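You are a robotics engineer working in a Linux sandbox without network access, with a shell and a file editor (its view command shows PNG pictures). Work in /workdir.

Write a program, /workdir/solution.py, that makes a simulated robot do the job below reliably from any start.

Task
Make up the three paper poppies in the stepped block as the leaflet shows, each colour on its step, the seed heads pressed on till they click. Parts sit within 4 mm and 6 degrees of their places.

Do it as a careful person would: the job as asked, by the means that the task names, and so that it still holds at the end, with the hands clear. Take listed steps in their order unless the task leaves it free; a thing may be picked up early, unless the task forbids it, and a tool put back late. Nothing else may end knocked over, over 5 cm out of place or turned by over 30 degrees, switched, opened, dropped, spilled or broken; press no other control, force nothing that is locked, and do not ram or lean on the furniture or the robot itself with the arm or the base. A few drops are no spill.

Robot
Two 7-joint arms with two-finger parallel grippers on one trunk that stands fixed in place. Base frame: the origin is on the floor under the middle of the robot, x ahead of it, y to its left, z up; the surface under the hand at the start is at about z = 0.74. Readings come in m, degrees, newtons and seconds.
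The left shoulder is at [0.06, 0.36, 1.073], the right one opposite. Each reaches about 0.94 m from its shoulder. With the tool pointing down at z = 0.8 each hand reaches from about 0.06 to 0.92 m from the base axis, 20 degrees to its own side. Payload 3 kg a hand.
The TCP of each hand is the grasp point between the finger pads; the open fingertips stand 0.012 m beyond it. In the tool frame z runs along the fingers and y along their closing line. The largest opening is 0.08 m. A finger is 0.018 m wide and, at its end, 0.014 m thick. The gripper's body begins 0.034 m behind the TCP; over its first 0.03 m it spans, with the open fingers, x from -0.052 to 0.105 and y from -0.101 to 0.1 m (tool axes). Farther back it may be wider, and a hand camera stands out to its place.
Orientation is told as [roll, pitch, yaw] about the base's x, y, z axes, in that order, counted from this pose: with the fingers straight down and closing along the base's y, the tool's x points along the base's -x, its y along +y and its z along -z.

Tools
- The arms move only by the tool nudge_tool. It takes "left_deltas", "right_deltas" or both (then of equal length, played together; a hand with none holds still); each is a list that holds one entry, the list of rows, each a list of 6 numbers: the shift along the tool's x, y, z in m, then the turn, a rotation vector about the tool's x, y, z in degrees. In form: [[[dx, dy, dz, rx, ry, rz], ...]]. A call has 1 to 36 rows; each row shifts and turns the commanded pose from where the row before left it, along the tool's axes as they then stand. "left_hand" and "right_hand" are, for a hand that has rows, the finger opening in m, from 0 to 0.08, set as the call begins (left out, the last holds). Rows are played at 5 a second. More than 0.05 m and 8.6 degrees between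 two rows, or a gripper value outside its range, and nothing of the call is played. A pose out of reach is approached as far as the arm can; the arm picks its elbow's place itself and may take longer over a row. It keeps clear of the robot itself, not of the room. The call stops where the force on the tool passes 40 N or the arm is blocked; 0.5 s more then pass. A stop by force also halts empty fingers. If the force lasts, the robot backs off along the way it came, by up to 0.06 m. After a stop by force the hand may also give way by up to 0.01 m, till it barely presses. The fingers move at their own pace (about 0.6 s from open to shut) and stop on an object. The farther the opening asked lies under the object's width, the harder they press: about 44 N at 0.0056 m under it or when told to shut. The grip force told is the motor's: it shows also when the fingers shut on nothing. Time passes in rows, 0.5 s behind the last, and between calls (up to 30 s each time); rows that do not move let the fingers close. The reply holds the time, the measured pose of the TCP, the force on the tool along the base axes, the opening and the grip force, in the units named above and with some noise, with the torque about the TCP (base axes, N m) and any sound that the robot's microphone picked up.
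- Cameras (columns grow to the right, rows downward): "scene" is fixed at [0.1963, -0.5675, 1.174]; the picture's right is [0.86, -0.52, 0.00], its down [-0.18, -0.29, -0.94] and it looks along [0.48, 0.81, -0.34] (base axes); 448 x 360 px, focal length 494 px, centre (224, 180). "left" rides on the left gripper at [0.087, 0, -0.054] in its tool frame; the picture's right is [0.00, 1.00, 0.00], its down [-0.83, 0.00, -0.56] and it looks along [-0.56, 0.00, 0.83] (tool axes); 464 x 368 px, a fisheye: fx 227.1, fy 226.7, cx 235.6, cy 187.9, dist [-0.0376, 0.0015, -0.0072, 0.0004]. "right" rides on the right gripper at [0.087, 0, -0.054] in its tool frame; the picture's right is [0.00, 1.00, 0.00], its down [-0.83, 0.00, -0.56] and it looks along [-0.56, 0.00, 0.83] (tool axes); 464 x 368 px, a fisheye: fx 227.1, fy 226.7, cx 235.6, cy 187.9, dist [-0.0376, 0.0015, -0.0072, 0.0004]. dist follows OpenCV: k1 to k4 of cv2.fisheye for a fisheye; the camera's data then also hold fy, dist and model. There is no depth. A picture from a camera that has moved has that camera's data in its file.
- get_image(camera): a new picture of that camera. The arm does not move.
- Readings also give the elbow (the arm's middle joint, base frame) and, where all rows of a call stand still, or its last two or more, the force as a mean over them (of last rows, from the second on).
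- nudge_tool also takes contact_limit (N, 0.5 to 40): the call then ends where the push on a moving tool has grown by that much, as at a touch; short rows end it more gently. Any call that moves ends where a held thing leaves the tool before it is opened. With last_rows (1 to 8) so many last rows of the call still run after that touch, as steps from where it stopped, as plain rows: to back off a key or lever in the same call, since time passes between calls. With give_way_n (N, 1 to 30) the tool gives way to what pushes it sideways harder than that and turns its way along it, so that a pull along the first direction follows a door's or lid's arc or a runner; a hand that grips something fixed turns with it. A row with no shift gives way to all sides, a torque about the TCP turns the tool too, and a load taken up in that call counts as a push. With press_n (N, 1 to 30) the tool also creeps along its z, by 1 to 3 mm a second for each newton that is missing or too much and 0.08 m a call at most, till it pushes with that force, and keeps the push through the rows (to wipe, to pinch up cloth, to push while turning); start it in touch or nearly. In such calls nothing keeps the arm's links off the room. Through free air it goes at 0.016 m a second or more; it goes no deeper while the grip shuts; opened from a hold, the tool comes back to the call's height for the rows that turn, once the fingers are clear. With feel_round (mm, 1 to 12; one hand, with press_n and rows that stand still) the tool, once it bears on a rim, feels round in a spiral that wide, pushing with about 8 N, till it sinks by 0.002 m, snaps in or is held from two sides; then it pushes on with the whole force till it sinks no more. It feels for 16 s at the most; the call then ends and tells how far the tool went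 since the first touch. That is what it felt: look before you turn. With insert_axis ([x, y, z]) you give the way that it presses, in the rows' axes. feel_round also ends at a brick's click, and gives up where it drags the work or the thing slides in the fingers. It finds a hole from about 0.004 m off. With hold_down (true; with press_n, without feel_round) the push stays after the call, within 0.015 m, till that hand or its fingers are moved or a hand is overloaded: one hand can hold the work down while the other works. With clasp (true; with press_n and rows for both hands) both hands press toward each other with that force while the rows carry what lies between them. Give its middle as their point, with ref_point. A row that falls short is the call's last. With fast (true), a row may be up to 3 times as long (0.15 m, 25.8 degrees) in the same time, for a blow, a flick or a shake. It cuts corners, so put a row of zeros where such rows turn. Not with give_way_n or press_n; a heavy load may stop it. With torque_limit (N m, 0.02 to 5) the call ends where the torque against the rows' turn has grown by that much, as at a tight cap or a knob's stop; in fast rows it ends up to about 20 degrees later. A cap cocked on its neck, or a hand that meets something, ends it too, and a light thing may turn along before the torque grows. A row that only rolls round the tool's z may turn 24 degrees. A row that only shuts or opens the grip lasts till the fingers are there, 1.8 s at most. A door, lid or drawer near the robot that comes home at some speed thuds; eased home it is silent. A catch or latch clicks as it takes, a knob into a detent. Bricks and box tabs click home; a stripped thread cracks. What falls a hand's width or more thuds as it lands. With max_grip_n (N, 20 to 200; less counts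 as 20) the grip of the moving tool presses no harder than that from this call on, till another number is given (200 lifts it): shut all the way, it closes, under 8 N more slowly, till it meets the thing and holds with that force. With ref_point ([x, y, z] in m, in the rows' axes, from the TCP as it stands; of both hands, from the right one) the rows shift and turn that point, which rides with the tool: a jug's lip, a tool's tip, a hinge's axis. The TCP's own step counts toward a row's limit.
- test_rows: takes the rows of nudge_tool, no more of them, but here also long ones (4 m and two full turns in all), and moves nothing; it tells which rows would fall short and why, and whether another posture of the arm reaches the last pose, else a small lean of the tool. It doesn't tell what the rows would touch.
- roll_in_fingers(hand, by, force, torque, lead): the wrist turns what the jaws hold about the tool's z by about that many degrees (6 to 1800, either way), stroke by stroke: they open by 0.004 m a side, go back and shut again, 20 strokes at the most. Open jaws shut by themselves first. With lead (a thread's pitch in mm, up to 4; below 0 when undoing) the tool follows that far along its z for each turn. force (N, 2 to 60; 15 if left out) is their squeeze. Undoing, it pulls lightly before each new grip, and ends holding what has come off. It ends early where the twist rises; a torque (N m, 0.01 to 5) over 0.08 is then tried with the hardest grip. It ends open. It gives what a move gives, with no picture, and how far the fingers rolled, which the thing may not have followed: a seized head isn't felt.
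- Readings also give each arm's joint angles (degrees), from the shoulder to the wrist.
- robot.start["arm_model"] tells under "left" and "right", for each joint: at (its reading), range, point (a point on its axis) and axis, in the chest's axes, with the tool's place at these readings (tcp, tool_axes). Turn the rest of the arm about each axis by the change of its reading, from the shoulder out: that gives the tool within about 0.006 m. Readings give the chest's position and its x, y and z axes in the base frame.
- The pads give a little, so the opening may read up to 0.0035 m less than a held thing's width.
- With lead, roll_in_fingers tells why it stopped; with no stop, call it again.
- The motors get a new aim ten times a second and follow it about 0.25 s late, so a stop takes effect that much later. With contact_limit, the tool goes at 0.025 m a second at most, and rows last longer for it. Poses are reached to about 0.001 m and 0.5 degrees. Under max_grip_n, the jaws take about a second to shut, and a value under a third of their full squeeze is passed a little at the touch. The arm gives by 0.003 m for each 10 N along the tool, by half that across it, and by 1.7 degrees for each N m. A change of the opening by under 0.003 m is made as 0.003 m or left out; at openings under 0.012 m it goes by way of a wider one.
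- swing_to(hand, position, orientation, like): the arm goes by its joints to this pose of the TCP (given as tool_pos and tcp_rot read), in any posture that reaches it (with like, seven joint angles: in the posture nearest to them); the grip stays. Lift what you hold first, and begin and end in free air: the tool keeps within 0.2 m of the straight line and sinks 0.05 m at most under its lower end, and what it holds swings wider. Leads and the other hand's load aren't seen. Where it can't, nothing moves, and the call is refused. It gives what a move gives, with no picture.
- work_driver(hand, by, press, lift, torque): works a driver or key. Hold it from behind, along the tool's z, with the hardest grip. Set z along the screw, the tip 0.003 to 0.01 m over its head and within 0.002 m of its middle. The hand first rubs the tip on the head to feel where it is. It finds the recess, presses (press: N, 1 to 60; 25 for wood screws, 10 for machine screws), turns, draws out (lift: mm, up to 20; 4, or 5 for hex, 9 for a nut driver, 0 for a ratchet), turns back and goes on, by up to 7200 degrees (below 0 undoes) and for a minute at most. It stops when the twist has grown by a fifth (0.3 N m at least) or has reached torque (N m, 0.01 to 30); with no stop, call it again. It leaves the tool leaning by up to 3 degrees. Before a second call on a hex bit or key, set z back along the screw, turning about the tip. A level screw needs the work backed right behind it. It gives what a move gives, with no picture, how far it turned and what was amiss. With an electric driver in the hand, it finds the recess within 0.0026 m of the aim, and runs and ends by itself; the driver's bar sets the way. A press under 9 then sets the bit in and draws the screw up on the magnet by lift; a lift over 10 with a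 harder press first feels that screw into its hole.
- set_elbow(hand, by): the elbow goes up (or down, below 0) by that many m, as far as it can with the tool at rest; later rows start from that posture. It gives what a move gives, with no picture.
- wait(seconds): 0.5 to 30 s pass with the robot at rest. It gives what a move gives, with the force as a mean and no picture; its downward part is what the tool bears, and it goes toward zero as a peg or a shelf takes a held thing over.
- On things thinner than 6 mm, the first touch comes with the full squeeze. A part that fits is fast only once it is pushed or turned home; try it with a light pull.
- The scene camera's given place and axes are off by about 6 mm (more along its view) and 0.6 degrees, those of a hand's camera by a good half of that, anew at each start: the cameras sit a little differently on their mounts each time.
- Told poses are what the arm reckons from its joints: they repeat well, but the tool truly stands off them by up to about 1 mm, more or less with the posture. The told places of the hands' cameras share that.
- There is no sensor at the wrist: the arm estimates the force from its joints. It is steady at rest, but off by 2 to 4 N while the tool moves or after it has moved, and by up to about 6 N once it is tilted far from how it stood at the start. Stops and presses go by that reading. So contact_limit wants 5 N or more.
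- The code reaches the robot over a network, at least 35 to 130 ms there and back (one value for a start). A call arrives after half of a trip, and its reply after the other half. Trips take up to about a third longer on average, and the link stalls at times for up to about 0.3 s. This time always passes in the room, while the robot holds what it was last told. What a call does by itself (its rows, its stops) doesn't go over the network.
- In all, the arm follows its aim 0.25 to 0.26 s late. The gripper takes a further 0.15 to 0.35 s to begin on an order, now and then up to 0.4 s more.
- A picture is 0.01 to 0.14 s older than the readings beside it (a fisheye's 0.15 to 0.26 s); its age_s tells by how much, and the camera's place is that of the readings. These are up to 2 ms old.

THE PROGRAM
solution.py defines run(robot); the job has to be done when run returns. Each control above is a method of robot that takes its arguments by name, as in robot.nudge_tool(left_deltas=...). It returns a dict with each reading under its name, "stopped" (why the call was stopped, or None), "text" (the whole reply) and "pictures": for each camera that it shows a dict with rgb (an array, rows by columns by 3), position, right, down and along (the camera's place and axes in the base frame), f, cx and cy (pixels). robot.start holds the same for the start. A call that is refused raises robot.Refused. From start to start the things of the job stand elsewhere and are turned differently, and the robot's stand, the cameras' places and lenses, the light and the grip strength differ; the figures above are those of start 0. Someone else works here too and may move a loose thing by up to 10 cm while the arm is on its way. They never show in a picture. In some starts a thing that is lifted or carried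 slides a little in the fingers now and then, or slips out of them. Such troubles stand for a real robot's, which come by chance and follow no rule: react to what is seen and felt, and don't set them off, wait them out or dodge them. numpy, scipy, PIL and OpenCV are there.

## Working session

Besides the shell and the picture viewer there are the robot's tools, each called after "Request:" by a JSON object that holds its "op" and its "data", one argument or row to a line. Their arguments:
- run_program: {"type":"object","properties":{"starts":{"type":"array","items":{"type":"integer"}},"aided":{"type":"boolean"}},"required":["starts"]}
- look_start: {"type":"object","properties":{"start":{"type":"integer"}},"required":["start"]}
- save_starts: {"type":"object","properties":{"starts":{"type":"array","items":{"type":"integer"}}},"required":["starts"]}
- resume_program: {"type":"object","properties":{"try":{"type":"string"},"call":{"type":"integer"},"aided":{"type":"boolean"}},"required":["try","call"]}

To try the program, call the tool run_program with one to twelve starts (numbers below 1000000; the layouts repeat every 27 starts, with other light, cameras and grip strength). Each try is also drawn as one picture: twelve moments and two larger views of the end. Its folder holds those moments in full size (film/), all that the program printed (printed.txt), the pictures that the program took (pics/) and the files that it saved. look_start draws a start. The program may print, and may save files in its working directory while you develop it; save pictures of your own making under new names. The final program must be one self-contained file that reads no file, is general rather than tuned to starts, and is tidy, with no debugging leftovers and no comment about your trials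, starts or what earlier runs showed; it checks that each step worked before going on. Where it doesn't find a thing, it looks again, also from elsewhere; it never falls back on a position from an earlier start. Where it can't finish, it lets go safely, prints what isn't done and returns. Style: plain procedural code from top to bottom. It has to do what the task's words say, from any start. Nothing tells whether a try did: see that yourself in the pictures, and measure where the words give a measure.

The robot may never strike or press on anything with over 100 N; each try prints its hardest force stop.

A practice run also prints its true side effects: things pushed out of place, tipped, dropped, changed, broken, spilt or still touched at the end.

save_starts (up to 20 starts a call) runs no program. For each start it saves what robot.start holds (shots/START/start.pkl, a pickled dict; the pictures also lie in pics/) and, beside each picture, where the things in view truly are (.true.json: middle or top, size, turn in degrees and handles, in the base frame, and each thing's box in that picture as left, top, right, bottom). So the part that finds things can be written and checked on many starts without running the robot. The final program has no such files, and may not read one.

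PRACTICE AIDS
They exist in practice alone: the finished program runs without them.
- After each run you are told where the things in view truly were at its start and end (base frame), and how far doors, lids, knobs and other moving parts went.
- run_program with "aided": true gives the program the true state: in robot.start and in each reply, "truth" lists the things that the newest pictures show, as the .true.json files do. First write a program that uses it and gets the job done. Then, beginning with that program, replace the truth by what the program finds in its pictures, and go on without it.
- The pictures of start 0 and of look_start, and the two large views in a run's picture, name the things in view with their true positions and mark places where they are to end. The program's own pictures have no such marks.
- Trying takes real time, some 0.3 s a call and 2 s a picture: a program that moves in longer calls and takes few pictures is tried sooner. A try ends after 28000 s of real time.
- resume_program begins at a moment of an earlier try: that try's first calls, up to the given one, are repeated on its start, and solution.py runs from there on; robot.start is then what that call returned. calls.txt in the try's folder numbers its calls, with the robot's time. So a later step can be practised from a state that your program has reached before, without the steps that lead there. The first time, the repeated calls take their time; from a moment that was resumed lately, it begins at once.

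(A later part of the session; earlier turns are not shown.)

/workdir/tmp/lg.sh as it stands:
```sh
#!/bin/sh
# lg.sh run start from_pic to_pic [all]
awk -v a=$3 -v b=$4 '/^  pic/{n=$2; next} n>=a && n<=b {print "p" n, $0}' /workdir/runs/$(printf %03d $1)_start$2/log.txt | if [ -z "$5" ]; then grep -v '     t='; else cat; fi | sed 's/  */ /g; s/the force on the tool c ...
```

```bash
cd /workdir; cat dev/p4.py dev/dbg.py; cat dev/e22.py
```

```text
# ---------------------------------------------------------------- planning

# Heights of the part's foot over the stem's foot: where it meets its guide, where the fit gets tight,
# where it is let go and where it ends. Play: how far off it may be there. Taps: rounds, and tries in each.
# Openings: to come over the part, to grip it, the range read while holding it, to let it go on the stem.
PARTS = {
    'stem': dict(meets=0.024, tight=0.024, let_go=0.0005, seat=0, play=0.0011, taps=(4, 4), spins=range(0, 360, 15),
                 grip=0.106, force=40, free=0.022, shut=0, holding=(0.005, 0.0095), loose=0.022),
    'collar': dict(meets=0.137, tight=0.113, let_go=0.090, seat=0.050, play=0.0005, taps=(3, 16), spins=(0, 180),
                   grip=0.014, force=20, free=0.025, shut=0, holding=(0.012, 0.020), loose=0.028),
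    'large': dict(meets=0.137, tight=0.137, let_go=0.113, seat=0.112, play=0.002, taps=(2, 3), spins=range(0, 360, 72),
                  grip=0.026, force=20, free=0.026, shut=0.0395, holding=(0.033, 0.0385), loose=0.026),
    'small': dict(meets=0.137, tight=0.137, let_go=0.1212, seat=0.12, play=0.002, taps=(2, 3), spins=range(36, 360, 90),
                  grip=0.025, force=20, free=0.005, shut=0.020, holding=(0.0135, 0.019), loose=0.005),
    'head': dict(meets=0.137, tight=0.137, let_go=0.131, seat=0.128, play=0.0013, taps=(4, 3), spins=range(0, 360, 15),
                 grip=0.0045, force=25, free=0.044, shut=0, holding=(0.014, 0.033), loose=0.022),
}
CUPS = ('large', 'small')
LEAF_YAWS = (35, -53, 20)
HEAD_TO_PRESS = frame((0, 0, 0.0305), tool_axes(0))
MARGINS = (1, 2, 4, 7)
ENOUGH, AMPLE = -12, 2.5


def facts(kind):
    return PARTS[kind.split()[0]]


def cloud(xs, ys, zs):
    return box(*(np.linspace(a, b, int(abs(b - a) / 9) + 2) for a, b in (xs, ys, zs)))


BODY = np.vstack([cloud((-21, 21), (-102, 102), (-34, -60)), cloud((-30, 30), (-102, 102), (-75, -105)),
                  cloud((-52, -30), (-18, 18), (-40, -77)), cloud((80, 105), (-15, 15), (-45, -75)),
                  cloud((30, 100), (-12, 12), (-80, -90)), cloud((-15, 15), (-100, 90), (-145, -145)),
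                  lathe(*((45, -z) for z in range(105, 200, 12)))])


def hand_points(opening):
    half = opening / MM / 2
    finger = np.vstack([cloud((-9, 9), (half, half + 14), (12, -5)),
                        cloud((-10, 10), (half + 15, half + 22), (-11, -11)),
                        cloud((-12, 12), (half + 20, half + 30), (-18, -34))])
    return np.vstack([finger, finger * [1, -1, 1], BODY])


def cells(points):
    index = np.rint((points[..., :2] - GRID[0, 0]) / CELL).astype(np.int32)
    return np.clip(index, 0, np.array(GRID.shape[:2], np.int32) - 1)


def widened(heights, by):
    return cv2.dilate(heights, cv2.getStructuringElement(cv2.MORPH_ELLIPSE, (2 * by + 1, 2 * by + 1)))


def relief(things):
    """Height of these things over the table, for each cell."""
    heights = np.zeros(GRID.shape[:2], np.float32)
    for thing in things:
        for points, _ in SHAPES[thing['kind']]:
            points = carry(thing['pose'], points)
            hull = cv2.convexHull(cells(points)[:, ::-1].copy())
            heights = np.maximum(heights, cv2.fillConvexPoly(0 * heights, hull, points[:, 2].max() - TABLE))
    return heights


def unknown_things(views, known):
    """Heights up to which something else may stand: no view sees the table through there.

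    What stands along the table's far side are leaflets, which lean back.
    """
    layers = np.cumprod([from_above(views, 'table', z) == 0 for z in np.arange(0.04, 0.26, 0.04)], 0).sum(0)
    layers[(widened(relief(known), 7) > 0) | (GRID[..., 0] < 0.36)] = 0
    leaning = np.where(GRID[..., 0] > 0.83, 2.7 * CELL * np.cumsum(layers > 0, 0), np.inf)
    heights = np.where(layers > 0, np.minimum(0.04 * layers, leaning) + 0.02, 0).astype(np.float32)
    return [widened(heights, by) for by in (0, 2, 6, 11)]


def surroundings(things):
    """The relief of these things, grown by each of the margins."""
    heights = relief(things)
    return [widened(heights + (heights > 0) * np.float32(by * 1.7 * MM), by) for by in MARGINS]


def spots(hand, pose, opening):
    """Heights and cells of points all over the hand and the forearm."""
    points = np.vstack([carry(pose, hand_points(opening)), forearm(hand, pose)[0]])
    return points[:, 2] - TABLE, tuple(cells(points).T)


def crowding(job, hand, pose, opening):
    """0 where the hand is far from all unknown things, more the deeper it comes among them."""
    height, at = spots(hand, pose, opening)
    depths = [np.maximum(level[at] - height, 0) for level in job['unknown']]
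    clashes = [min(depth.max() / scale, 1) for depth, scale in zip(depths, (0.02, 0.2))]
    return sum((depth > 0).mean() ** 0.5 for depth in depths) + sum(clashes)


def rate(job, hand, pose, opening, around):
    """How good a pose of the hand is: 4 with room all round, less where it is tight or awkward."""
    slack, twist = forearm(hand, pose)[1], abs(wrist_turn(hand, pose))
    if slack < 0.002 or twist > 150 or carry(pose, BODY)[:, 2].min() < TABLE + 0.005:
        return -np.inf
    height, at = spots(hand, pose, opening)
    room = sum((height > level[at]).all() for level in around)
    if not room:
        return -np.inf
    failures = sum(apart(pose, other) < 0.03 and np.linalg.norm(pose - other) < 0.9 for other in job['tried'])
    return (room - 4 * crowding(job, hand, pose, opening) - 1.5 * failures - angle(pose[:3, 2], -UP) / 40
            - (twist / 150) ** 4 - 0.004 / slack)


def seat_of(job, kind, step, height='seat', spin=0):
    """A part's pose on the stem of a step."""
    yaw = spin + (LEAF_YAWS[step] if kind == 'collar' else 0)
    return job['block'] @ frame(HOLES[step] + UP * (facts(kind)[height] - PARTS['stem']['meets']), turn('z', yaw))


def flower(job, step, kinds):
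    return [{'kind': kind, 'pose': seat_of(job, kind, step)} for kind in kinds]


def recipe(step):
    return ['stem', 'collar', 'large ' + COLOURS[step], 'small ' + COLOURS[step], 'head']


def things_there(job, but_part=None, but_step=None, layers=0):
    """What stands on the table now, or at worst once each flower has so many of its parts."""
    things = [{'kind': 'block', 'pose': job['block']}, *job['fixtures']]
    things += [part for part in job['loose'] if part is not but_part and not (layers and part['kind'] == 'stem')]
    for step in range(3):
        if step != but_step:
            things += flower(job, step, recipe(step)[:max(layers, len(job['built'][step]))])
    return things


def on_end(part):
    return part['kind'] == 'head' and abs(part['pose'][2, 2]) > 0.9


def grasps(part, for_building):
    """(tool pose, drawback) for the ways to grip a part; only some of them hold it as building needs."""
    kind, pose = part['kind'], part['pose']
    point, pitches = carry(pose, UP * facts(kind)['grip']), (0, 12, -12, 22, -22, 26, 30, -30, 34, 38, 45)
    yaws, leans = np.arange(0, 360, 15), (0,)
    if kind == 'collar':
        yaws = heading(pose[:3, 0]) + np.array([0, 180, 15, 195, -15, 165])
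    if kind == 'collar' and not for_building:
        for yaw in (45, 70, 90, 110, 135, 225, 250, 270, 290, 315):
            yield frame(point + UP * 0.013, tool_axes(heading(pose[:3, 0]) + yaw)), 2
    if kind == 'head' and for_building:
        yaws = [heading(pose[:3, 2])]
    elif kind == 'head':
        point, pitches, leans = middle(kind, pose), (17, -17, -26, *pitches), (0, 8, -8)
        yaws = heading(pose[:3, 2]) + np.array([0, 20, -20, 90, 100, 80, 180, 200, 160, 270, 280, 260])
    if on_end(part):
        yaws, pitches, leans = np.arange(0, 360, 15), (22, 26, 30, 34, 38, 45), (0,)
    elif for_building and kind != 'stem':
        pitches = (0,)
    elif kind.startswith(CUPS):
        pitches = pitches[:8]
    tips = finger_pieces(facts(kind)['free'])[::3]
    for pitch, lean, yaw in product(pitches, leans, yaws):
        pose = frame(point, tool_axes(yaw, pitch) @ turn('x', lean)) @ frame([0, 0, -0.005])
        sunk = max(TABLE + 0.003 - carry(pose, tips)[..., 2].min(), 0)
        yield shifted(pose, UP * sunk), np.inf if on_end(part) and for_building else abs(lean) / 8


def picker(job, kind):
    """The builder takes parts up itself, but a head is handed to it, so that it holds the head by the top."""
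    return OTHER[job['builder']] if kind == 'head' else job['builder']


def rated_grasps(job, part, around, for_building):
    """(rating, hand, tool pose) for the grasps that can be made, the best first."""
    hands = [picker(job, part['kind'])] if for_building else SIDE
    rated = [(rate(job, hand, pose, facts(part['kind'])['free'], around) - drawback, hand, pose)
             for hand in hands for pose, drawback in grasps(part, for_building)]
    return sorted((grasp for grasp in rated if grasp[0] > ENOUGH), key=lambda grasp: -grasp[0])


def best_rating(job, part, around, for_building):
    return max([-np.inf] + [grasp[0] for grasp in rated_grasps(job, part, around, for_building)])


def best_spin(job, kind, step, held, around):
    """(rating, spin) for the best way round to put on a part that sits at `held` in the builder's hand."""
    return max((rate(job, job['builder'], seat_of(job, kind, step, 'let_go', spin) @ np.linalg.inv(held),
                     facts(kind)['loose'], around), spin) for spin in facts(kind)['spins'])


def building_grasps(job, part, step):
    """The grasps of a part, rated by how well it can be taken up and put on."""
    rated = rated_grasps(job, part, surroundings(things_there(job, part)), True)[:16]
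    if part['kind'] == 'head':
        return rated
    around = surroundings(things_there(job, part, step))
    rated = [(rating - 4 + best_spin(job, part['kind'], step, np.linalg.inv(pose) @ part['pose'], around)[0],
              hand, pose) for rating, hand, pose in rated]
    return sorted((grasp for grasp in rated if grasp[0] > -np.inf), key=lambda grasp: -grasp[0])


def should_move(job, part, its_turn):
    """Whether a part is better moved to a free spot now than taken up where it lies at its turn."""
    now, soon, later = (surroundings(things_there(job, part, layers=0 if its_turn else n)) for n in (0, 1, 5))
    staying = best_rating(job, part, later, True)
    if part['kind'] == 'stem' or staying >= AMPLE:
        return False
    moving = best_rating(job, part, now, False)
    return moving > staying + 0.7 and (moving >= AMPLE or all(moving >= best_rating(job, part, then, False)
                                                              for then in (soon, later)))


def free_spot(job, hand, part, held):
    """A tool pose that sets a held part down where it is easily taken up for building."""
    kind, resting = part['kind'], part['pose']
    now, later = (surroundings(things_there(job, part, layers=n)) for n in (0, 5))
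    taken = (later[0] > 0) | (now[0] > 0) | (job['unknown'][0] > 0) | ~job['bare']
    space = cv2.distanceTransform((~taken).astype(np.uint8), cv2.DIST_L2, 5) * CELL
    far = np.maximum(*(np.linalg.norm(GRID - shoulder(h)[:2], axis=-1) for h in (hand, picker(job, kind))))
    way = np.linalg.norm(GRID - resting[:2, 3], axis=-1)
    worth = np.where((far < 0.75) & (GRID[..., 0] > 0.36) & (space > 0.05), np.minimum(space, 0.09) - 0.03 * way, -1)
    options = []
    for cell in np.argsort(-worth[::8, ::8], axis=None)[:25]:
        place = GRID[::8, ::8].reshape(-1, 2)[cell]
        for yaw in range(0, 360, 45):
            centre = middle(kind, resting)
            pose = frame([*place, centre[2]], turn('z', yaw)) @ frame(-centre) @ resting
            rating = rate(job, hand, pose @ np.linalg.inv(held), facts(kind)['free'], now)
            if rating > ENOUGH:
                rating = min(rating, best_rating(job, {'kind': kind, 'pose': pose}, later, True))
                options.append((rating, pose @ np.linalg.inv(held)))
        if any(rating > 3.3 for rating, _ in options):
            break
    for _, spot in sorted(options, key=lambda option: -option[0])[:40]:
        if in_reach(job, hand, spot):
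            return spot
    raise Trouble(f'there is no free spot for the {kind}')




# ================================================================ DEV ONLY
import pickle, time, sys
np.set_printoptions(precision=1, suppress=True, linewidth=200)
LOG = open('log.txt', 'w'); DBG = {'n': 0, 'truth': None, 'calls': 0}
def log(*a):
    print(*a, file=LOG); LOG.flush()
def wrap(name, before=None, after=None):
    f = globals()[name]
    def g(*a, **k):
        if before: before(*a, **k)
        r = f(*a, **k)
        if after: after(r, *a, **k)
        return r
    globals()[name] = g
def tkind(t):
    n = t['name']
    return n.replace(' petal cup', '') if 'cup' in n else n.split()[-1]
def snapshot(job, hand):
    r = job['robot'].get_image(camera=hand); p = r['pictures'][hand]
    DBG['n'] += 1; DBG['truth'] = r.get('truth')
    st = {k: v for k, v in job['reply'].items() if k not in ('pictures', 'truth')}
    keep = {k: v for k, v in job.items() if k in ('mount', 'wood', 'held', 'built', 'block', 'loose', 'fixtures', 'builder')}
    pickle.dump({'pic': p, 'truth': r.get('truth'), 'state': st, 'hand': hand, 'job': keep, 'why': [f.name for f in __import__('traceback').extract_stack()][-5:]}, open('p%03d.pkl' % DBG['n'], 'wb'))
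    log('  pic', DBG['n'], hand)
    return p
def vs(kind, pose):
    if not DBG['truth']: return ''
    c = carry(pose, UP * {'stem': .0685, 'collar': .011, 'head': .0155, 'large': .0145, 'small': .0135}.get(kind.split()[0], .027))
    ts = [t for t in DBG['truth'] if tkind(t) == kind]
    if not ts: return 'no truth'
    t = min(ts, key=lambda t: np.linalg.norm(c - t['centre']))
    ax = pose[:3, 2] if kind == 'head' else pose[:3, 0]
    return f"est-true {(c - t['centre']) * 1000} tilt {angle(pose[:3, 2], UP):.1f}/{t['tilt']} yaw {heading(ax):.0f}/{t['yaw']}"
def a_play(r, job, hand, rows, opening=None, **o):
    DBG['calls'] += 1
    rp = job['reply']
    ex = [l for l in rp['text'].split('\n') if not l.startswith(('left_', 'right_', 'chest', 'time_s', 'pictures', 'left joints', 'right joints', 'stopped in'))]
    log(f"    t={rp['time_s']:.0f} {hand[0]} n={len(rows)} {[f.name for f in __import__('traceback').extract_stack() if f.name not in ('g','head_for','a_play')][-1]}", np.array(rp[hand + '_tool_pos']) * 1000, rp[hand + '_tcp_rot'], 'F', rp[hand + '_contact_force'], 'op', rp[hand + '_opening'], (r or '')[:110], ex or '')
wrap('play', after=a_play)
def a_fit(r, *a, **k): DBG['match'] = r[1]
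wrap('fit', after=a_fit); wrap('best_fit', after=a_fit); wrap('fit_resting', after=a_fit)
def a_rest(r, *a, **k): DBG['best'] = max(DBG.get('best', 0), r[1])
wrap('fit_resting', after=a_rest)
wrap('close_look', lambda *a: DBG.update(best=0), after=lambda r, part, views: log(f"  close {part['kind']} v{len(views)} m{max(DBG['match'], DBG['best']):.2f} moved {(r[:3, 3] - part['pose'][:3, 3]) * 1000}", vs(part['kind'], r)))
def b_hold(job, views, *a): DBG['h0'] = squared(job['held']['kind'], job['held']['pose'])
def a_hold(r, job, views, *a):
    h = job['held']; d = h['pose'][:3, 3] - DBG['h0'][:3, 3]
    log(f"  hold {h['kind']} m{DBG['match']:.2f} at {h['pose'][:3, 3] * 1000} change {d * 1000} {angle(h['pose'][:3, 2], DBG['h0'][:3, 2]):.1f}deg", vs(h['kind'], tool(job, h['hand']) @ h['pose']))
wrap('measure_hold', b_hold, a_hold)
wrap('find_mouth', after=lambda r, job, step, views: log(f"  mouth m{DBG['match']:.2f} {r * 1000} off nominal {(r - seat_of(job, job['held']['kind'], step, 'meets')[:3, 3]) * 1000}"))
wrap('check_seated', after=lambda r, job, kind, step: log(f"  seated m{DBG['match']:.2f}", kind, vs(kind, r), 'miss %.1f' % off_turn(job, kind, step, r)))
def b_slip(job, step, mouth, offsets): DBG['taps'] = 0
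def a_steer(r, job, point): DBG['taps'] = DBG.get('taps', 0) + 1; DBG['off'] = (foot(job) - point) * 1000
wrap('steer', after=a_steer)
wrap('slip_on', b_slip, lambda r, job, step, mouth, offsets: log('  probe', job['held']['kind'].split()[0], r, 'taps', DBG['taps'], 'off', offsets[min(DBG['taps'], len(offsets)) - 1][:2] * 1000, 'err', DBG['off'], 'z %.1f' % ((foot(job)[2] - mouth[2]) * 1000)))
wrap('take_up', lambda job, part, rated, b: log(f"TAKE {part['kind']} at {part['pose'][:3, 3] * 1000} build={b}", [(round(float(r), 1), h[0], round(heading(p[:3, 1]) - 90), round(angle(p[:3, 2], -UP))) for r, h, p in rated[:3]]))
wrap('put_on', lambda job, step: log('PUT', job['held']['kind'], step, 'call', DBG['calls']))
wrap('set_down', lambda job: log('DOWN', job['held']['kind']))
wrap('hand_over', lambda job: log('OVER'))
wrap('feel_to', after=lambda r, job, hand, goal: log(f'  feel short {(tool(job, hand)[:3, 3] - goal[:3, 3]) * 1000}'))
wrap('survey', lambda job: log('SURVEY'), lambda r, job: log('SURVEYED', len(job['loose']), 'of', len(still_needed(job)), [np.round((job['mount'][h] - CAMERA)[:3, 3] * 1000, 1) for h in SIDE]))
_init = Trouble.__init__
Trouble.__init__ = lambda self, m: (log('TROUBLE', m, 'match', DBG.get('match')), _init(self, m))[1]
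wrap('run', after=lambda r, robot: print('cpu', round(time.process_time()), 'pics', DBG['n'], 'calls', DBG['calls']))


wrap('press_home', after=lambda r, job, *a: log('  pressed', r, job['heard']))
def resumed(robot):
    job = {'robot': robot, 'reply': robot.start, 'heard': [], 'unknown': [], 'tried': [], 'moves': Counter(), 'undone': [], 'surveyed': True,
           'bare': np.ones(GRID.shape[:2], bool)}
    job.update(pickle.loads(JOB))
    job['unknown'] = [np.zeros(GRID.shape[:2], np.float32)] * 4
    job['aim'] = {hand: tool(job, hand) for hand in SIDE}
    return job
def tr(kinds, near=None):
    return [(tkind(t), tuple(int(round(c * 1000)) for c in t['centre']), int(t['yaw']), t['tilt']) for t in DBG['truth']
            if tkind(t).startswith(kinds) and (near is None or np.linalg.norm(t['centre'][:2] - near[:2]) < .05)]

def run(robot):
    job = {'robot': robot, 'reply': robot.start, 'heard': [], 'mount': {}, 'wood': {}, 'surveyed': False,
           'loose': [], 'fixtures': [], 'unknown': [], 'tried': [], 'held': None, 'moves': Counter(),
           'built': [[], [], []], 'undone': []}
    job['aim'] = {hand: tool(job, hand) for hand in SIDE}; hand = 'left'
    for kind in recipe(2)[:4]: build(job, kind, 2)
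    g = shifted(tool(job, hand), -UP * .0455)
    rng = np.random.default_rng(int(g[0, 3] * 1e5))
    def yaws():
        look(job, hand)
        return {t[0].split()[0]: t[2] for t in tr(('small pink', 'large pink', 'stem', 'collar'), g[:3, 3])}
    y0 = yaws(); out = {}
    for k in range(9):
        for n, (dz, stages) in enumerate(((.001, ()), (.001, (.017, .014)), (.001, (.0155,)), (0, ()), (0, (.017, .014)), (0, (.0155,)), (-.001, (.017, .014)))):
            G = frame(g[:3, 3], turn('z', rng.uniform(-30, 30)) @ g[:3, :3])
            move(job, hand, shifted(G, UP * .02), G, step=.012); settle(job, hand, G)
            w = set_fingers(job, hand, .020); z = tool(job, hand)[2, 3]
            move(job, hand, shifted(job['aim'][hand], [*rng.normal(0, .0004, 2), .006]), step=.01)
            move(job, hand, shifted(job['aim'][hand], UP * (z + dz - tool(job, hand)[2, 3])), step=.004); e = tool(job, hand)[2, 3] - z
            ws = [set_fingers(job, hand, s) for s in stages]
            set_fingers(job, hand, .005)
            move(job, hand, shifted(G, UP * .04), step=.02); y1 = yaws()
            d = [(y1[n] - y0[n] + 180) % 360 - 180 if n in y0 and n in y1 else 99 for n in ('small', 'large', 'collar')]
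            log('EXP', n, round(e * 1000, 1), w, ws, d); y0 = y1
            out.setdefault((dz, stages), []).append(max(d, key=abs))
    for key, v in out.items(): print(key, v)
```

```bash
cd /workdir; cat tmp/late.py; cd tmp; python3 late.py 050 052 056 | tail -50; ls ../runs | tail -5
```

```text
"""late.py RUNS: yaw changes of parts after their last check"""
from off import *
import sys
from multiprocessing import Pool
def one(dd):
    N=len(glob.glob(dd+'/p*.pkl'));out=[];last={};cnt=0
    for n in range(1,N+1):
        d=ld(f'{dd}/p{n:03d}.pkl');job=d['job']
        if 'block' not in job or not d['truth']: continue
        for step in range(3):
            for k in job['built'][step]:
                if k in('stem','head'): continue
                c=carry(job['block'],HOLES[step])
                ts=[t for t in d['truth'] if kind(t)==k and np.linalg.norm(c[:2]-t['centre'][:2])<.01]
                if not ts: continue
                y=ts[0]['yaw'];key=(step,k)
                if key in last:
                    ch=(y-last[key]+180)%360-180
                    if abs(ch)>=2 and 'set_straight' not in d['why']:
                        out.append(f"p{n} {k}@{step} {ch:+.0f} ({d['why'][-3]} built {[len(b) for b in job['built']]})")
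                last[key]=y
    return dd.split('/')[-1]+' '+'; '.join(out)
dirs=[d for r in sys.argv[1:] for d in sorted(glob.glob(f'/workdir/runs/{int(r):03d}_start*'))]
with Pool(4) as P:
    for l in P.imap(one,dirs): print(l,flush=True)
050_start103 
050_start112 
050_start113 
050_start115 
050_start121 p113 large pink@2 +2 (check_seated built [3, 3, 3])
050_start122 
050_start123 
050_start126 
050_start127 
050_start128 
050_start129 p160 collar@0 +10 (check_seated built [4, 5, 5])
050_start131 
052_start132 
052_start133 
052_start134 p115 collar@2 +8 (take_up built [4, 4, 5])
052_start135 
052_start136 
052_start137 
052_start138 
052_start139 
052_start140 
052_start141 
052_start142 
052_start143 
056_start144 
056_start145 
056_start146 
056_start147 
056_start148 p120 small yellow@1 -5 (check_seated built [4, 4, 5])
056_start149 
056_start150 
056_start151 
056_start152 
056_start153 
056_start154 
056_start155 p117 collar@1 +7 (check_seated built [4, 4, 5])
056_start151
056_start152
056_start153
056_start154
056_start155
```

```bash
cd /workdir/tmp; ./lg.sh 050 129 157 160 all | cut -c1-190; echo; ./lg.sh 056 148 117 120 all| cut -c1-190; echo; ./lg.sh 056 155 114 117 all| cut -c1-190
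```

```text
awk: fatal: cannot open file `/workdir/runs/040_start129/log.txt' for reading: No such file or directory
awk: fatal: cannot open file `/workdir/runs/046_start148/log.txt' for reading: No such file or directory
awk: fatal: cannot open file `/workdir/runs/046_start155/log.txt' for reading: No such file or directory
```

```bash
cd /workdir/tmp; ./lg.sh 50 129 157 160 all | cut -c1-190; echo; ./lg.sh 56 148 117 120 all| cut -c1-190; echo; ./lg.sh 56 155 114 117 all| cut -c1-190
```

```text
p157 t=1068 l n=5 move [ 449.8 37.4 1028.5] [0.2, -45.0, -89.8] F [2.9, 0.4, 0.1] op 0.0342 
p157 t=1070 l n=6 feel_to [ 450. 24.4 1016.2] [0.2, -45.0, -89.8] F [1.4, 1.9, -0.4] op 0.0342 
p157 feel short [ 0.2 -0.3 0.5]
p157 t=1072 l n=7 set_fingers [ 450. 24.6 1015.4] [0.2, -44.9, -89.7] F [2.4, 0.8, 0.0] op 0.017 
p157 t=1075 r n=7 set_fingers [449.8 0. 999.6] [-0.2, -44.8, 90.3] F [0.1, -0.8, -0.8] op 0.0342 
p157 t=1076 l n=5 move [ 449.9 82. 1072.2] [0.2, -45.0, -89.8] F [1.5, -0.7, -1.0] op 0.017 
p157 t=1081 r n=19 move [ 419.6 -499.8 1051.3] [0.0, 0.0, 0.1] F [0.1, 0.0, -1.2] op 0.0342 
p157 PUT head 0 call 482
p157 t=1084 l n=14 move [ 637.5 386.2 1028.8] [-0.1, 0.1, -45.1] F [0.3, -0.6, -0.9] op 0.017 
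p157 t=1086 l n=4 move [637.5 385.9 961.5] [-0.2, 0.1, -45.1] F [1.2, -0.6, -0.1] op 0.017 
p158 t=1088 l n=3 move [672.3 422.4 962.3] [0.0, 0.0, -45.1] F [0.9, -0.1, -0.9] op 0.017 
p159 hold head m1.00 at [-0.2 -0.1 30.7] change [-0. -0.1 0.4] 0.2deg est-true [-1.7 2.2 0.1] tilt 0.3/0 yaw 134/157.0
p159 mouth m0.87 [655.1 405.2 906.5] off nominal [0.8 0.7 0.2]
p159 t=1089 l n=2 move [654.9 404.8 955.3] [0.0, 0.0, -45.1] F [2.9, 0.1, 0.4] op 0.017 
p159 t=1090 l n=3 move [655.3 405.1 939.7] [0.1, 0.4, -44.8] F [1.8, -1.2, 0.1] op 0.017 
p159 t=1092 l n=6 slip_on [655.6 405. 934.1] [0.1, 0.4, -44.8] F [1.7, -0.9, 0.0] op 0.017 
p159 t=1093 l n=2 feel_to [655.6 404.9 930.9] [0.1, 0.4, -44.8] F [1.5, -1.3, 0.5] op 0.017 
p159 feel short [ 0.4 -0.3 0.4]
p159 probe head True taps 1 off [0. 0.] err [ 0.2 -0.1 -0.5] z -6.3
p159 t=1095 l n=7 set_fingers [655.6 404.9 930.8] [0.1, 0.4, -44.8] F [1.5, -1.1, 0.4] op 0.0219 
p159 t=1097 l n=6 move [655.5 404.5 976.4] [0.1, 0.4, -44.8] F [0.5, -0.3, -0.7] op 0.0219 
p160 t=1098 l n=2 move [637.8 387.2 976.5] [0.1, 0.4, -44.8] F [0.8, -0.7, -0.8] op 0.0219 

p117 t=763 l n=4 move [ 450.6 35.2 1034. ] [-0.4, -44.8, -89.6] F [-0.1, 1.5, -1.2] op 0.0339 
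p117 t=765 l n=6 feel_to [ 450.6 22.2 1020.7] [0.2, -44.6, -90.1] F [-0.2, 2.1, 0.3] op 0.0339 
p117 feel short [ 0. -0.2 -0.6]
p117 t=767 l n=7 set_fingers [ 450.2 22.2 1020.6] [0.1, -44.6, -90.0] F [-2.8, 1.8, 0.0] op 0.017 
p117 t=770 r n=7 set_fingers [450.2 0.2 999.9] [0.0, -45.1, 89.8] F [1.8, 1.2, -0.2] op 0.0339 
p117 t=772 l n=6 move [ 450.4 79. 1077.9] [-0.2, -44.8, -90.2] F [-0.3, 0.1, 0.1] op 0.017 
p117 t=776 r n=19 move [ 420.3 -500.3 1050.5] [0.0, -0.1, 0.2] F [2.0, -0.5, 0.6] op 0.0339 
p117 PUT head 1 call 352
p117 t=780 l n=12 move [ 639. 275. 1029.5] [0.1, 0.3, -59.2] F [-2.1, 1.3, 0.9] op 0.017 
p117 t=783 l n=4 move [639.2 274.7 949.2] [0.0, 0.3, -58.8] F [-0.8, 0.7, 1.8] op 0.017 
p118 t=784 l n=3 move [681.8 301. 949.5] [0.0, 0.3, -58.8] F [-0.8, 2.0, -1.8] op 0.017 
p119 hold head m1.00 at [-0.5 -0.1 31.5] change [ 0. -0.1 1.6] 0.4deg est-true [-1.2 1.8 0.5] tilt 0.4/17 yaw 122/-36.0
p119 mouth m0.90 [659.9 287.6 894.5] off nominal [-0.7 0. 1.1]
p119 t=786 l n=2 move [660.4 288.2 943.9] [-0.1, 0.7, -59.2] F [-0.2, 0.8, 0.1] op 0.017 
p119 t=787 l n=3 move [660. 287.3 928.9] [-0.1, 0.7, -59.2] F [-0.6, 1.5, -1.6] op 0.017 
p119 t=788 l n=2 move [659.4 288.4 929. ] [-0.1, 0.7, -59.2] F [-0.3, 1.6, -1.8] op 0.017 
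p119 t=789 l n=2 move [660.9 287.7 929. ] [-0.1, 0.7, -59.2] F [-0.5, 2.3, -1.1] op 0.017 
p119 t=790 l n=2 move [660. 287.3 929. ] [-0.1, 0.7, -59.2] F [-0.7, 2.4, -1.3] op 0.017 
p119 t=792 l n=6 slip_on [659.6 287.9 922.1] [-0.1, 0.7, -59.2] F [0.7, 0.7, -1.1] op 0.017 
p119 t=792 l n=2 feel_to [659.5 287.7 919.9] [-0.1, 0.7, -59.2] F [0.3, 1.7, -0.7] op 0.017 
p119 feel short [-0.3 0.2 -0.1]
p119 probe head True taps 1 off [0. 0.] err [ 0. -0.4 -0. ] z -6.1
p119 t=795 l n=7 set_fingers [659.5 287.7 919.9] [-0.1, 0.7, -59.2] F [0.3, 1.7, -0.5] op 0.0221 
p119 t=797 l n=6 move [659.4 287.6 965.6] [-0.1, 0.7, -59.2] F [-0.8, 1.0, -1.4] op 0.0221 
p120 t=798 l n=2 move [637.9 274.7 964.8] [-0.1, 0.7, -59.2] F [-0.2, 1.7, -0.4] op 0.0221 

p114 t=726 l n=5 move [ 448.9 39.1 1026.7] [0.5, -45.8, -90.2] F [1.6, -1.1, -0.8] op 0.0338 
p114 t=728 l n=6 feel_to [ 449.2 26. 1014.7] [0.5, -45.8, -90.2] F [1.1, 0.1, -0.1] op 0.0338 
p114 feel short [-0.1 -0. 0.5]
p114 t=730 l n=7 set_fingers [ 449.1 26. 1014.8] [-0.2, -45.6, -89.7] F [-0.2, -0.9, -0.7] op 0.0167 
p114 t=732 r n=7 set_fingers [449.3 1. 999.4] [-0.1, -44.9, 90.1] F [1.3, 1.3, 0.7] op 0.0334 
p114 t=734 l n=5 move [ 449.7 83.4 1070.4] [-0.2, -45.6, -89.7] F [0.1, -1.0, -0.3] op 0.0167 
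p114 t=738 r n=19 move [ 419.2 -499.7 1050.4] [0.0, 0.0, -0.2] F [-0.7, 1.3, 0.0] op 0.0334 
p114 PUT head 1 call 375
p114 t=741 l n=13 move [ 614.1 268.4 1029.8] [0.0, 0.0, -52.4] F [-0.4, -1.6, 0.1] op 0.0167 
p114 t=744 l n=4 move [613.8 269. 950. ] [-0.1, 0.0, -51.9] F [0.2, -1.5, -0.5] op 0.0167 
p115 t=745 l n=3 move [653.5 299.9 950.2] [0.0, 0.1, -52.1] F [-1.4, -1.7, 0.1] op 0.0167 
p116 hold head m0.98 at [ 0.5 -0.1 31.9] change [-0. -0.1 1. ] 0.4deg est-true [-2. 2.3 -0.2] tilt 0.3/1 yaw 126/-62.0
p116 mouth m0.94 [633.2 285.1 894.1] off nominal [-0.4 0.5 1.3]
p116 t=746 l n=2 move [633.8 284.5 943.9] [0.1, 0.6, -52.0] F [0.3, -1.5, -0.3] op 0.0167 
p116 t=747 l n=3 move [634.2 284.9 929.1] [0.1, 0.6, -52.1] F [-0.4, -1.8, -0.1] op 0.0167 
p116 t=748 l n=2 move [634. 284.1 929.4] [0.0, 0.6, -52.1] F [-0.4, -1.7, 0.2] op 0.0167 
p116 t=749 l n=2 move [632.9 284.7 929.3] [0.0, 0.6, -52.1] F [-0.7, -1.4, 0.5] op 0.0167 
p116 t=750 l n=2 move [634.1 284.4 929. ] [0.0, 0.6, -52.1] F [-1.0, -1.2, 0.1] op 0.0167 
p116 t=752 l n=6 slip_on [634. 284.1 922.2] [0.0, 0.6, -52.1] F [-0.1, -0.4, -0.1] op 0.0167 
p116 t=753 l n=2 feel_to [633.9 284.2 920.2] [0.0, 0.6, -52.1] F [1.2, -0.7, 0.3] op 0.0167 
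p116 feel short [-0.2 -0.3 0.4]
p116 probe head True taps 1 off [0. 0.] err [ 0.3 -0.1 -0. ] z -5.8
p116 t=755 l n=7 set_fingers [634.1 284. 919.3] [0.0, 0.6, -52.1] F [0.5, -0.7, 0.0] op 0.0217 ['heard: snap']
p116 t=757 l n=6 move [633.7 284.8 965.2] [0.0, 0.6, -52.1] F [0.3, -0.3, 0.6] op 0.0217 
p117 t=758 l n=2 move [613.8 269. 965.2] [0.1, 0.6, -52.1] F [1.5, -1.1, 0.4] op 0.0217 
```

```bash
cd /workdir/runs; for r in 044 050 052 056; do grep -h "heard" ${r}_*/log.txt | grep -v pressed | awk '{print $4, $NF}' ; done | sort | uniq -c | sort -rn | head; cd ../tmp; ./lg.sh 50 129 160 162 all | cut -c1-150; echo; ./lg.sh 56 148 120 122 all| cut -c1-150 | head -24; echo;  ./lg.sh 56 155 117 119 all| cut -c1-150 | head -20
```

```text
    142 push snap']
      8 move thud']
      1 set_fingers snap']
p160 t=1098 l n=2 move [637.8 387.2 976.5] [0.1, 0.4, -44.8] F [0.8, -0.7, -0.8] op 0.0219 
p161 seated m0.71 head est-true [-1.2 1.4 0.5] tilt 0.4/0 yaw 1/158.0 miss 0.0
p161 t=1101 l n=7 set_fingers [637.9 387.4 976.5] [0.1, 0.4, -44.8] F [0.9, -0.7, -0.8] op 0.0 
p161 t=1102 l n=2 move [655.4 405.1 961.5] [0.0, 0.4, -44.8] F [1.2, -1.1, -1.3] op 0.0 
p161 t=1103 l n=3 move [655.1 405.5 947.7] [0.1, 0.4, -44.8] F [0.6, -1.8, -0.7] op 0.0 
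p161 t=1104 l n=4 push [655.2 405.1 945.5] [0.1, 0.4, -44.8] F [0.6, -1.5, -0.4] op 0.0 
p161 t=1106 l n=4 push [655.4 405.2 943.3] [0.1, 0.4, -44.8] F [0.6, -1.3, 0.2] op 0.0 
p161 t=1107 l n=4 push [655.4 405.1 942.2] [0.1, 0.4, -44.8] F [0.6, -1.4, 2.3] op 0.0 
p161 t=1108 l n=4 push [655.3 404.6 941.9] [0.2, 0.3, -44.8] F [0.2, -0.8, 5.9] op 0.0 
p161 t=1110 l n=4 push [655.6 405.6 941.7] [0.3, 0.2, -44.8] F [0.3, -0.9, 9.7] op 0.0 
p161 t=1111 l n=4 push [656.2 405. 941.9] [0.3, 0.1, -44.8] F [0.1, -0.5, 11.5] op 0.0 
p161 t=1112 l n=4 push [655.5 405.2 940.8] [0.4, 0.1, -44.8] F [0.1, -0.8, 14.0] op 0.0 ['heard: snap']
p161 t=1114 l n=5 push [654.8 404.5 941.1] [0.2, 0.2, -44.8] F [0.7, -0.3, 8.3] op 0.0 
p161 t=1116 l n=5 push [654.6 405.1 941.4] [0.1, 0.4, -44.8] F [0.2, 0.1, -0.1] op 0.0 
p161 t=1117 l n=5 move [654.3 405.6 976.7] [0.1, 0.4, -44.8] F [2.4, 0.7, -1.3] op 0.0299 
p161 pressed True ['heard: snap']
p161 t=1119 l n=9 move [ 419.4 500.2 1049.9] [-0.2, 0.0, 0.0] F [1.3, 0.1, 0.5] op 0.0299 

p120 t=798 l n=2 move [637.9 274.7 964.8] [-0.1, 0.7, -59.2] F [-0.2, 1.7, -0.4] op 0.0221 
p121 seated m0.71 head est-true [-0.3 1. -0.5] tilt 0.1/0 yaw -16/-35.0 miss 0.0
p121 t=801 l n=7 set_fingers [638. 274.8 964.7] [-0.1, 0.7, -59.2] F [-0.3, 1.7, -0.3] op 0.0 
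p121 t=802 l n=2 move [660. 287.7 949. ] [-0.1, 0.7, -59.2] F [-2.0, -0.2, -0.3] op 0.0 
p121 t=803 l n=3 move [659.9 287.6 935.5] [-0.1, 0.7, -59.2] F [-1.1, 1.6, 0.1] op 0.0 
p121 t=805 l n=4 push [660. 287.6 934.5] [-0.1, 0.7, -59.2] F [-0.9, 1.7, -0.2] op 0.0 
p121 t=806 l n=4 push [660.4 287.3 932. ] [-0.1, 0.7, -59.2] F [-0.9, 1.6, 0.3] op 0.0 
p121 t=808 l n=4 push [660.4 287.1 930.6] [-0.1, 0.7, -59.2] F [-0.4, 2.6, 3.6] op 0.0 
p121 t=809 l n=4 push [660. 287.4 930.3] [0.0, 0.6, -59.2] F [-0.2, 2.3, 7.1] op 0.0 
p121 t=810 l n=4 push [660.4 287.9 930.1] [0.1, 0.6, -59.2] F [-0.6, 2.0, 8.8] op 0.0 
p121 t=812 l n=4 push [660.5 288.2 929.9] [0.1, 0.5, -59.2] F [-0.2, 1.5, 11.9] op 0.0 
p121 t=813 l n=4 push [660.7 287.7 928.9] [0.2, 0.4, -59.1] F [-0.2, 0.8, 14.5] op 0.0 ['heard: snap']
p121 t=815 l n=5 push [659.1 287.9 929.2] [0.0, 0.6, -59.2] F [0.6, 1.0, 6.7] op 0.0 
p121 t=817 l n=5 push [659. 287.9 929.6] [-0.1, 0.7, -59.2] F [1.0, 2.1, 0.8] op 0.0 
p121 t=818 l n=5 move [659.9 287. 964.8] [-0.1, 0.7, -59.2] F [-0.5, 1.2, -1.1] op 0.0301 
p121 pressed True ['heard: snap']
p121 TAKE head at [720.8 63.6 748.9] build=True [(3.7, 'r', -204, 0)]
p121 t=822 l n=13 move [ 398. 648.3 1048.4] [-0.1, 0.0, 0.2] F [-0.9, 1.6, -0.3] op 0.0301 
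p121 t=829 r n=22 move [ 713.8 62.5 1029.2] [0.2, 0.1, 155.8] F [1.1, -1.1, 0.0] op 0.044 
p121 t=833 r n=9 move [716.1 65.5 793. ] [0.3, 0.0, 156.3] F [1.4, -0.9, 0.6] op 0.044 
p122 close head v1 m0.96 moved [ 0.5 -2.2 0. ] est-true [ 1.5 -1.9 -0.1] tilt 90.0/90 yaw 146/146.0
p122 t=834 r n=3 move [717.2 63.4 787.8] [-0.4, -0.2, 145.9] F [0.0, -1.6, -0.2] op 0.044 
p122 t=837 r n=10 feel_to [717.4 63.8 753.7] [0.0, 0.0, 145.6] F [1.3, -0.3, 0.4] op 0.044 
p122 feel short [-0.2 -0.1 -0.3]

p117 t=758 l n=2 move [613.8 269. 965.2] [0.1, 0.6, -52.1] F [1.5, -1.1, 0.4] op 0.0217 
p118 seated m0.65 head est-true [ 0.5 -0.7 -1.7] tilt 1.0/0 yaw -83/-62.0 miss 0.0
p118 t=761 l n=7 set_fingers [613.8 269.4 965.2] [0.1, 0.6, -52.0] F [1.6, -0.7, 0.4] op 0.0 
p118 t=762 l n=2 move [633. 285.3 949.2] [0.0, 0.6, -52.1] F [-1.1, -0.8, -1.0] op 0.0 
p118 t=764 l n=3 move [633. 285. 935.2] [0.1, 0.6, -52.0] F [-0.5, 0.6, 0.4] op 0.0 
p118 t=765 l n=4 push [633.2 285.2 933. ] [0.1, 0.6, -52.0] F [-0.3, -0.3, 0.5] op 0.0 
p118 t=766 l n=5 move [632.8 285.8 964.2] [0.1, 0.6, -52.0] F [-0.5, -0.6, -0.7] op 0.03 
p118 pressed True ['heard: snap']
p118 TAKE head at [424.5 8.5 749.1] build=True [(3.8, 'r', -14, 0)]
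p118 t=770 l n=13 move [ 401. 651.4 1049.1] [-0.3, -0.1, -0.3] F [1.3, -1.4, -0.2] op 0.03 
p118 t=775 r n=14 move [ 427.6 8.1 1029.5] [-0.2, 0.0, -14.3] F [-0.1, -0.9, 1.1] op 0.0437 
p118 t=778 r n=9 move [429. 7.5 793.3] [-0.1, 0.0, -14.3] F [-0.4, 0.0, 1.5] op 0.0437 
p119 close head v1 m0.97 moved [-0.2 -1. -0. ] est-true [-0.7 -0.4 0.1] tilt 90.0/90 yaw -15/75.0
p119 t=779 r n=2 move [428.9 6.5 787.3] [-0.1, -0.1, -15.2] F [-0.1, 0.9, 1.0] op 0.0437 
p119 t=782 r n=10 feel_to [429.2 6.4 754.2] [-0.1, 0.0, -15.2] F [-0.5, 0.5, 1.4] op 0.0437 
p119 feel short [0.6 0. 0.1]
```

```bash
cd /workdir; ls dev
```

```text
cam.py
dbg.py
e1.py
e10.py
e11.py
e12.py
e13.py
e14.py
e17.py
e18.py
e19.py
e2.py
e20.py
e21.py
e22.py
e23.py
e24.py
e25.py
e26.py
e3.py
e4.py
e5.py
e6.py
e7.py
e8.py
e9.py
lib0.py
p1.py
p2.py
p3.py
p4.py
p5.py
```

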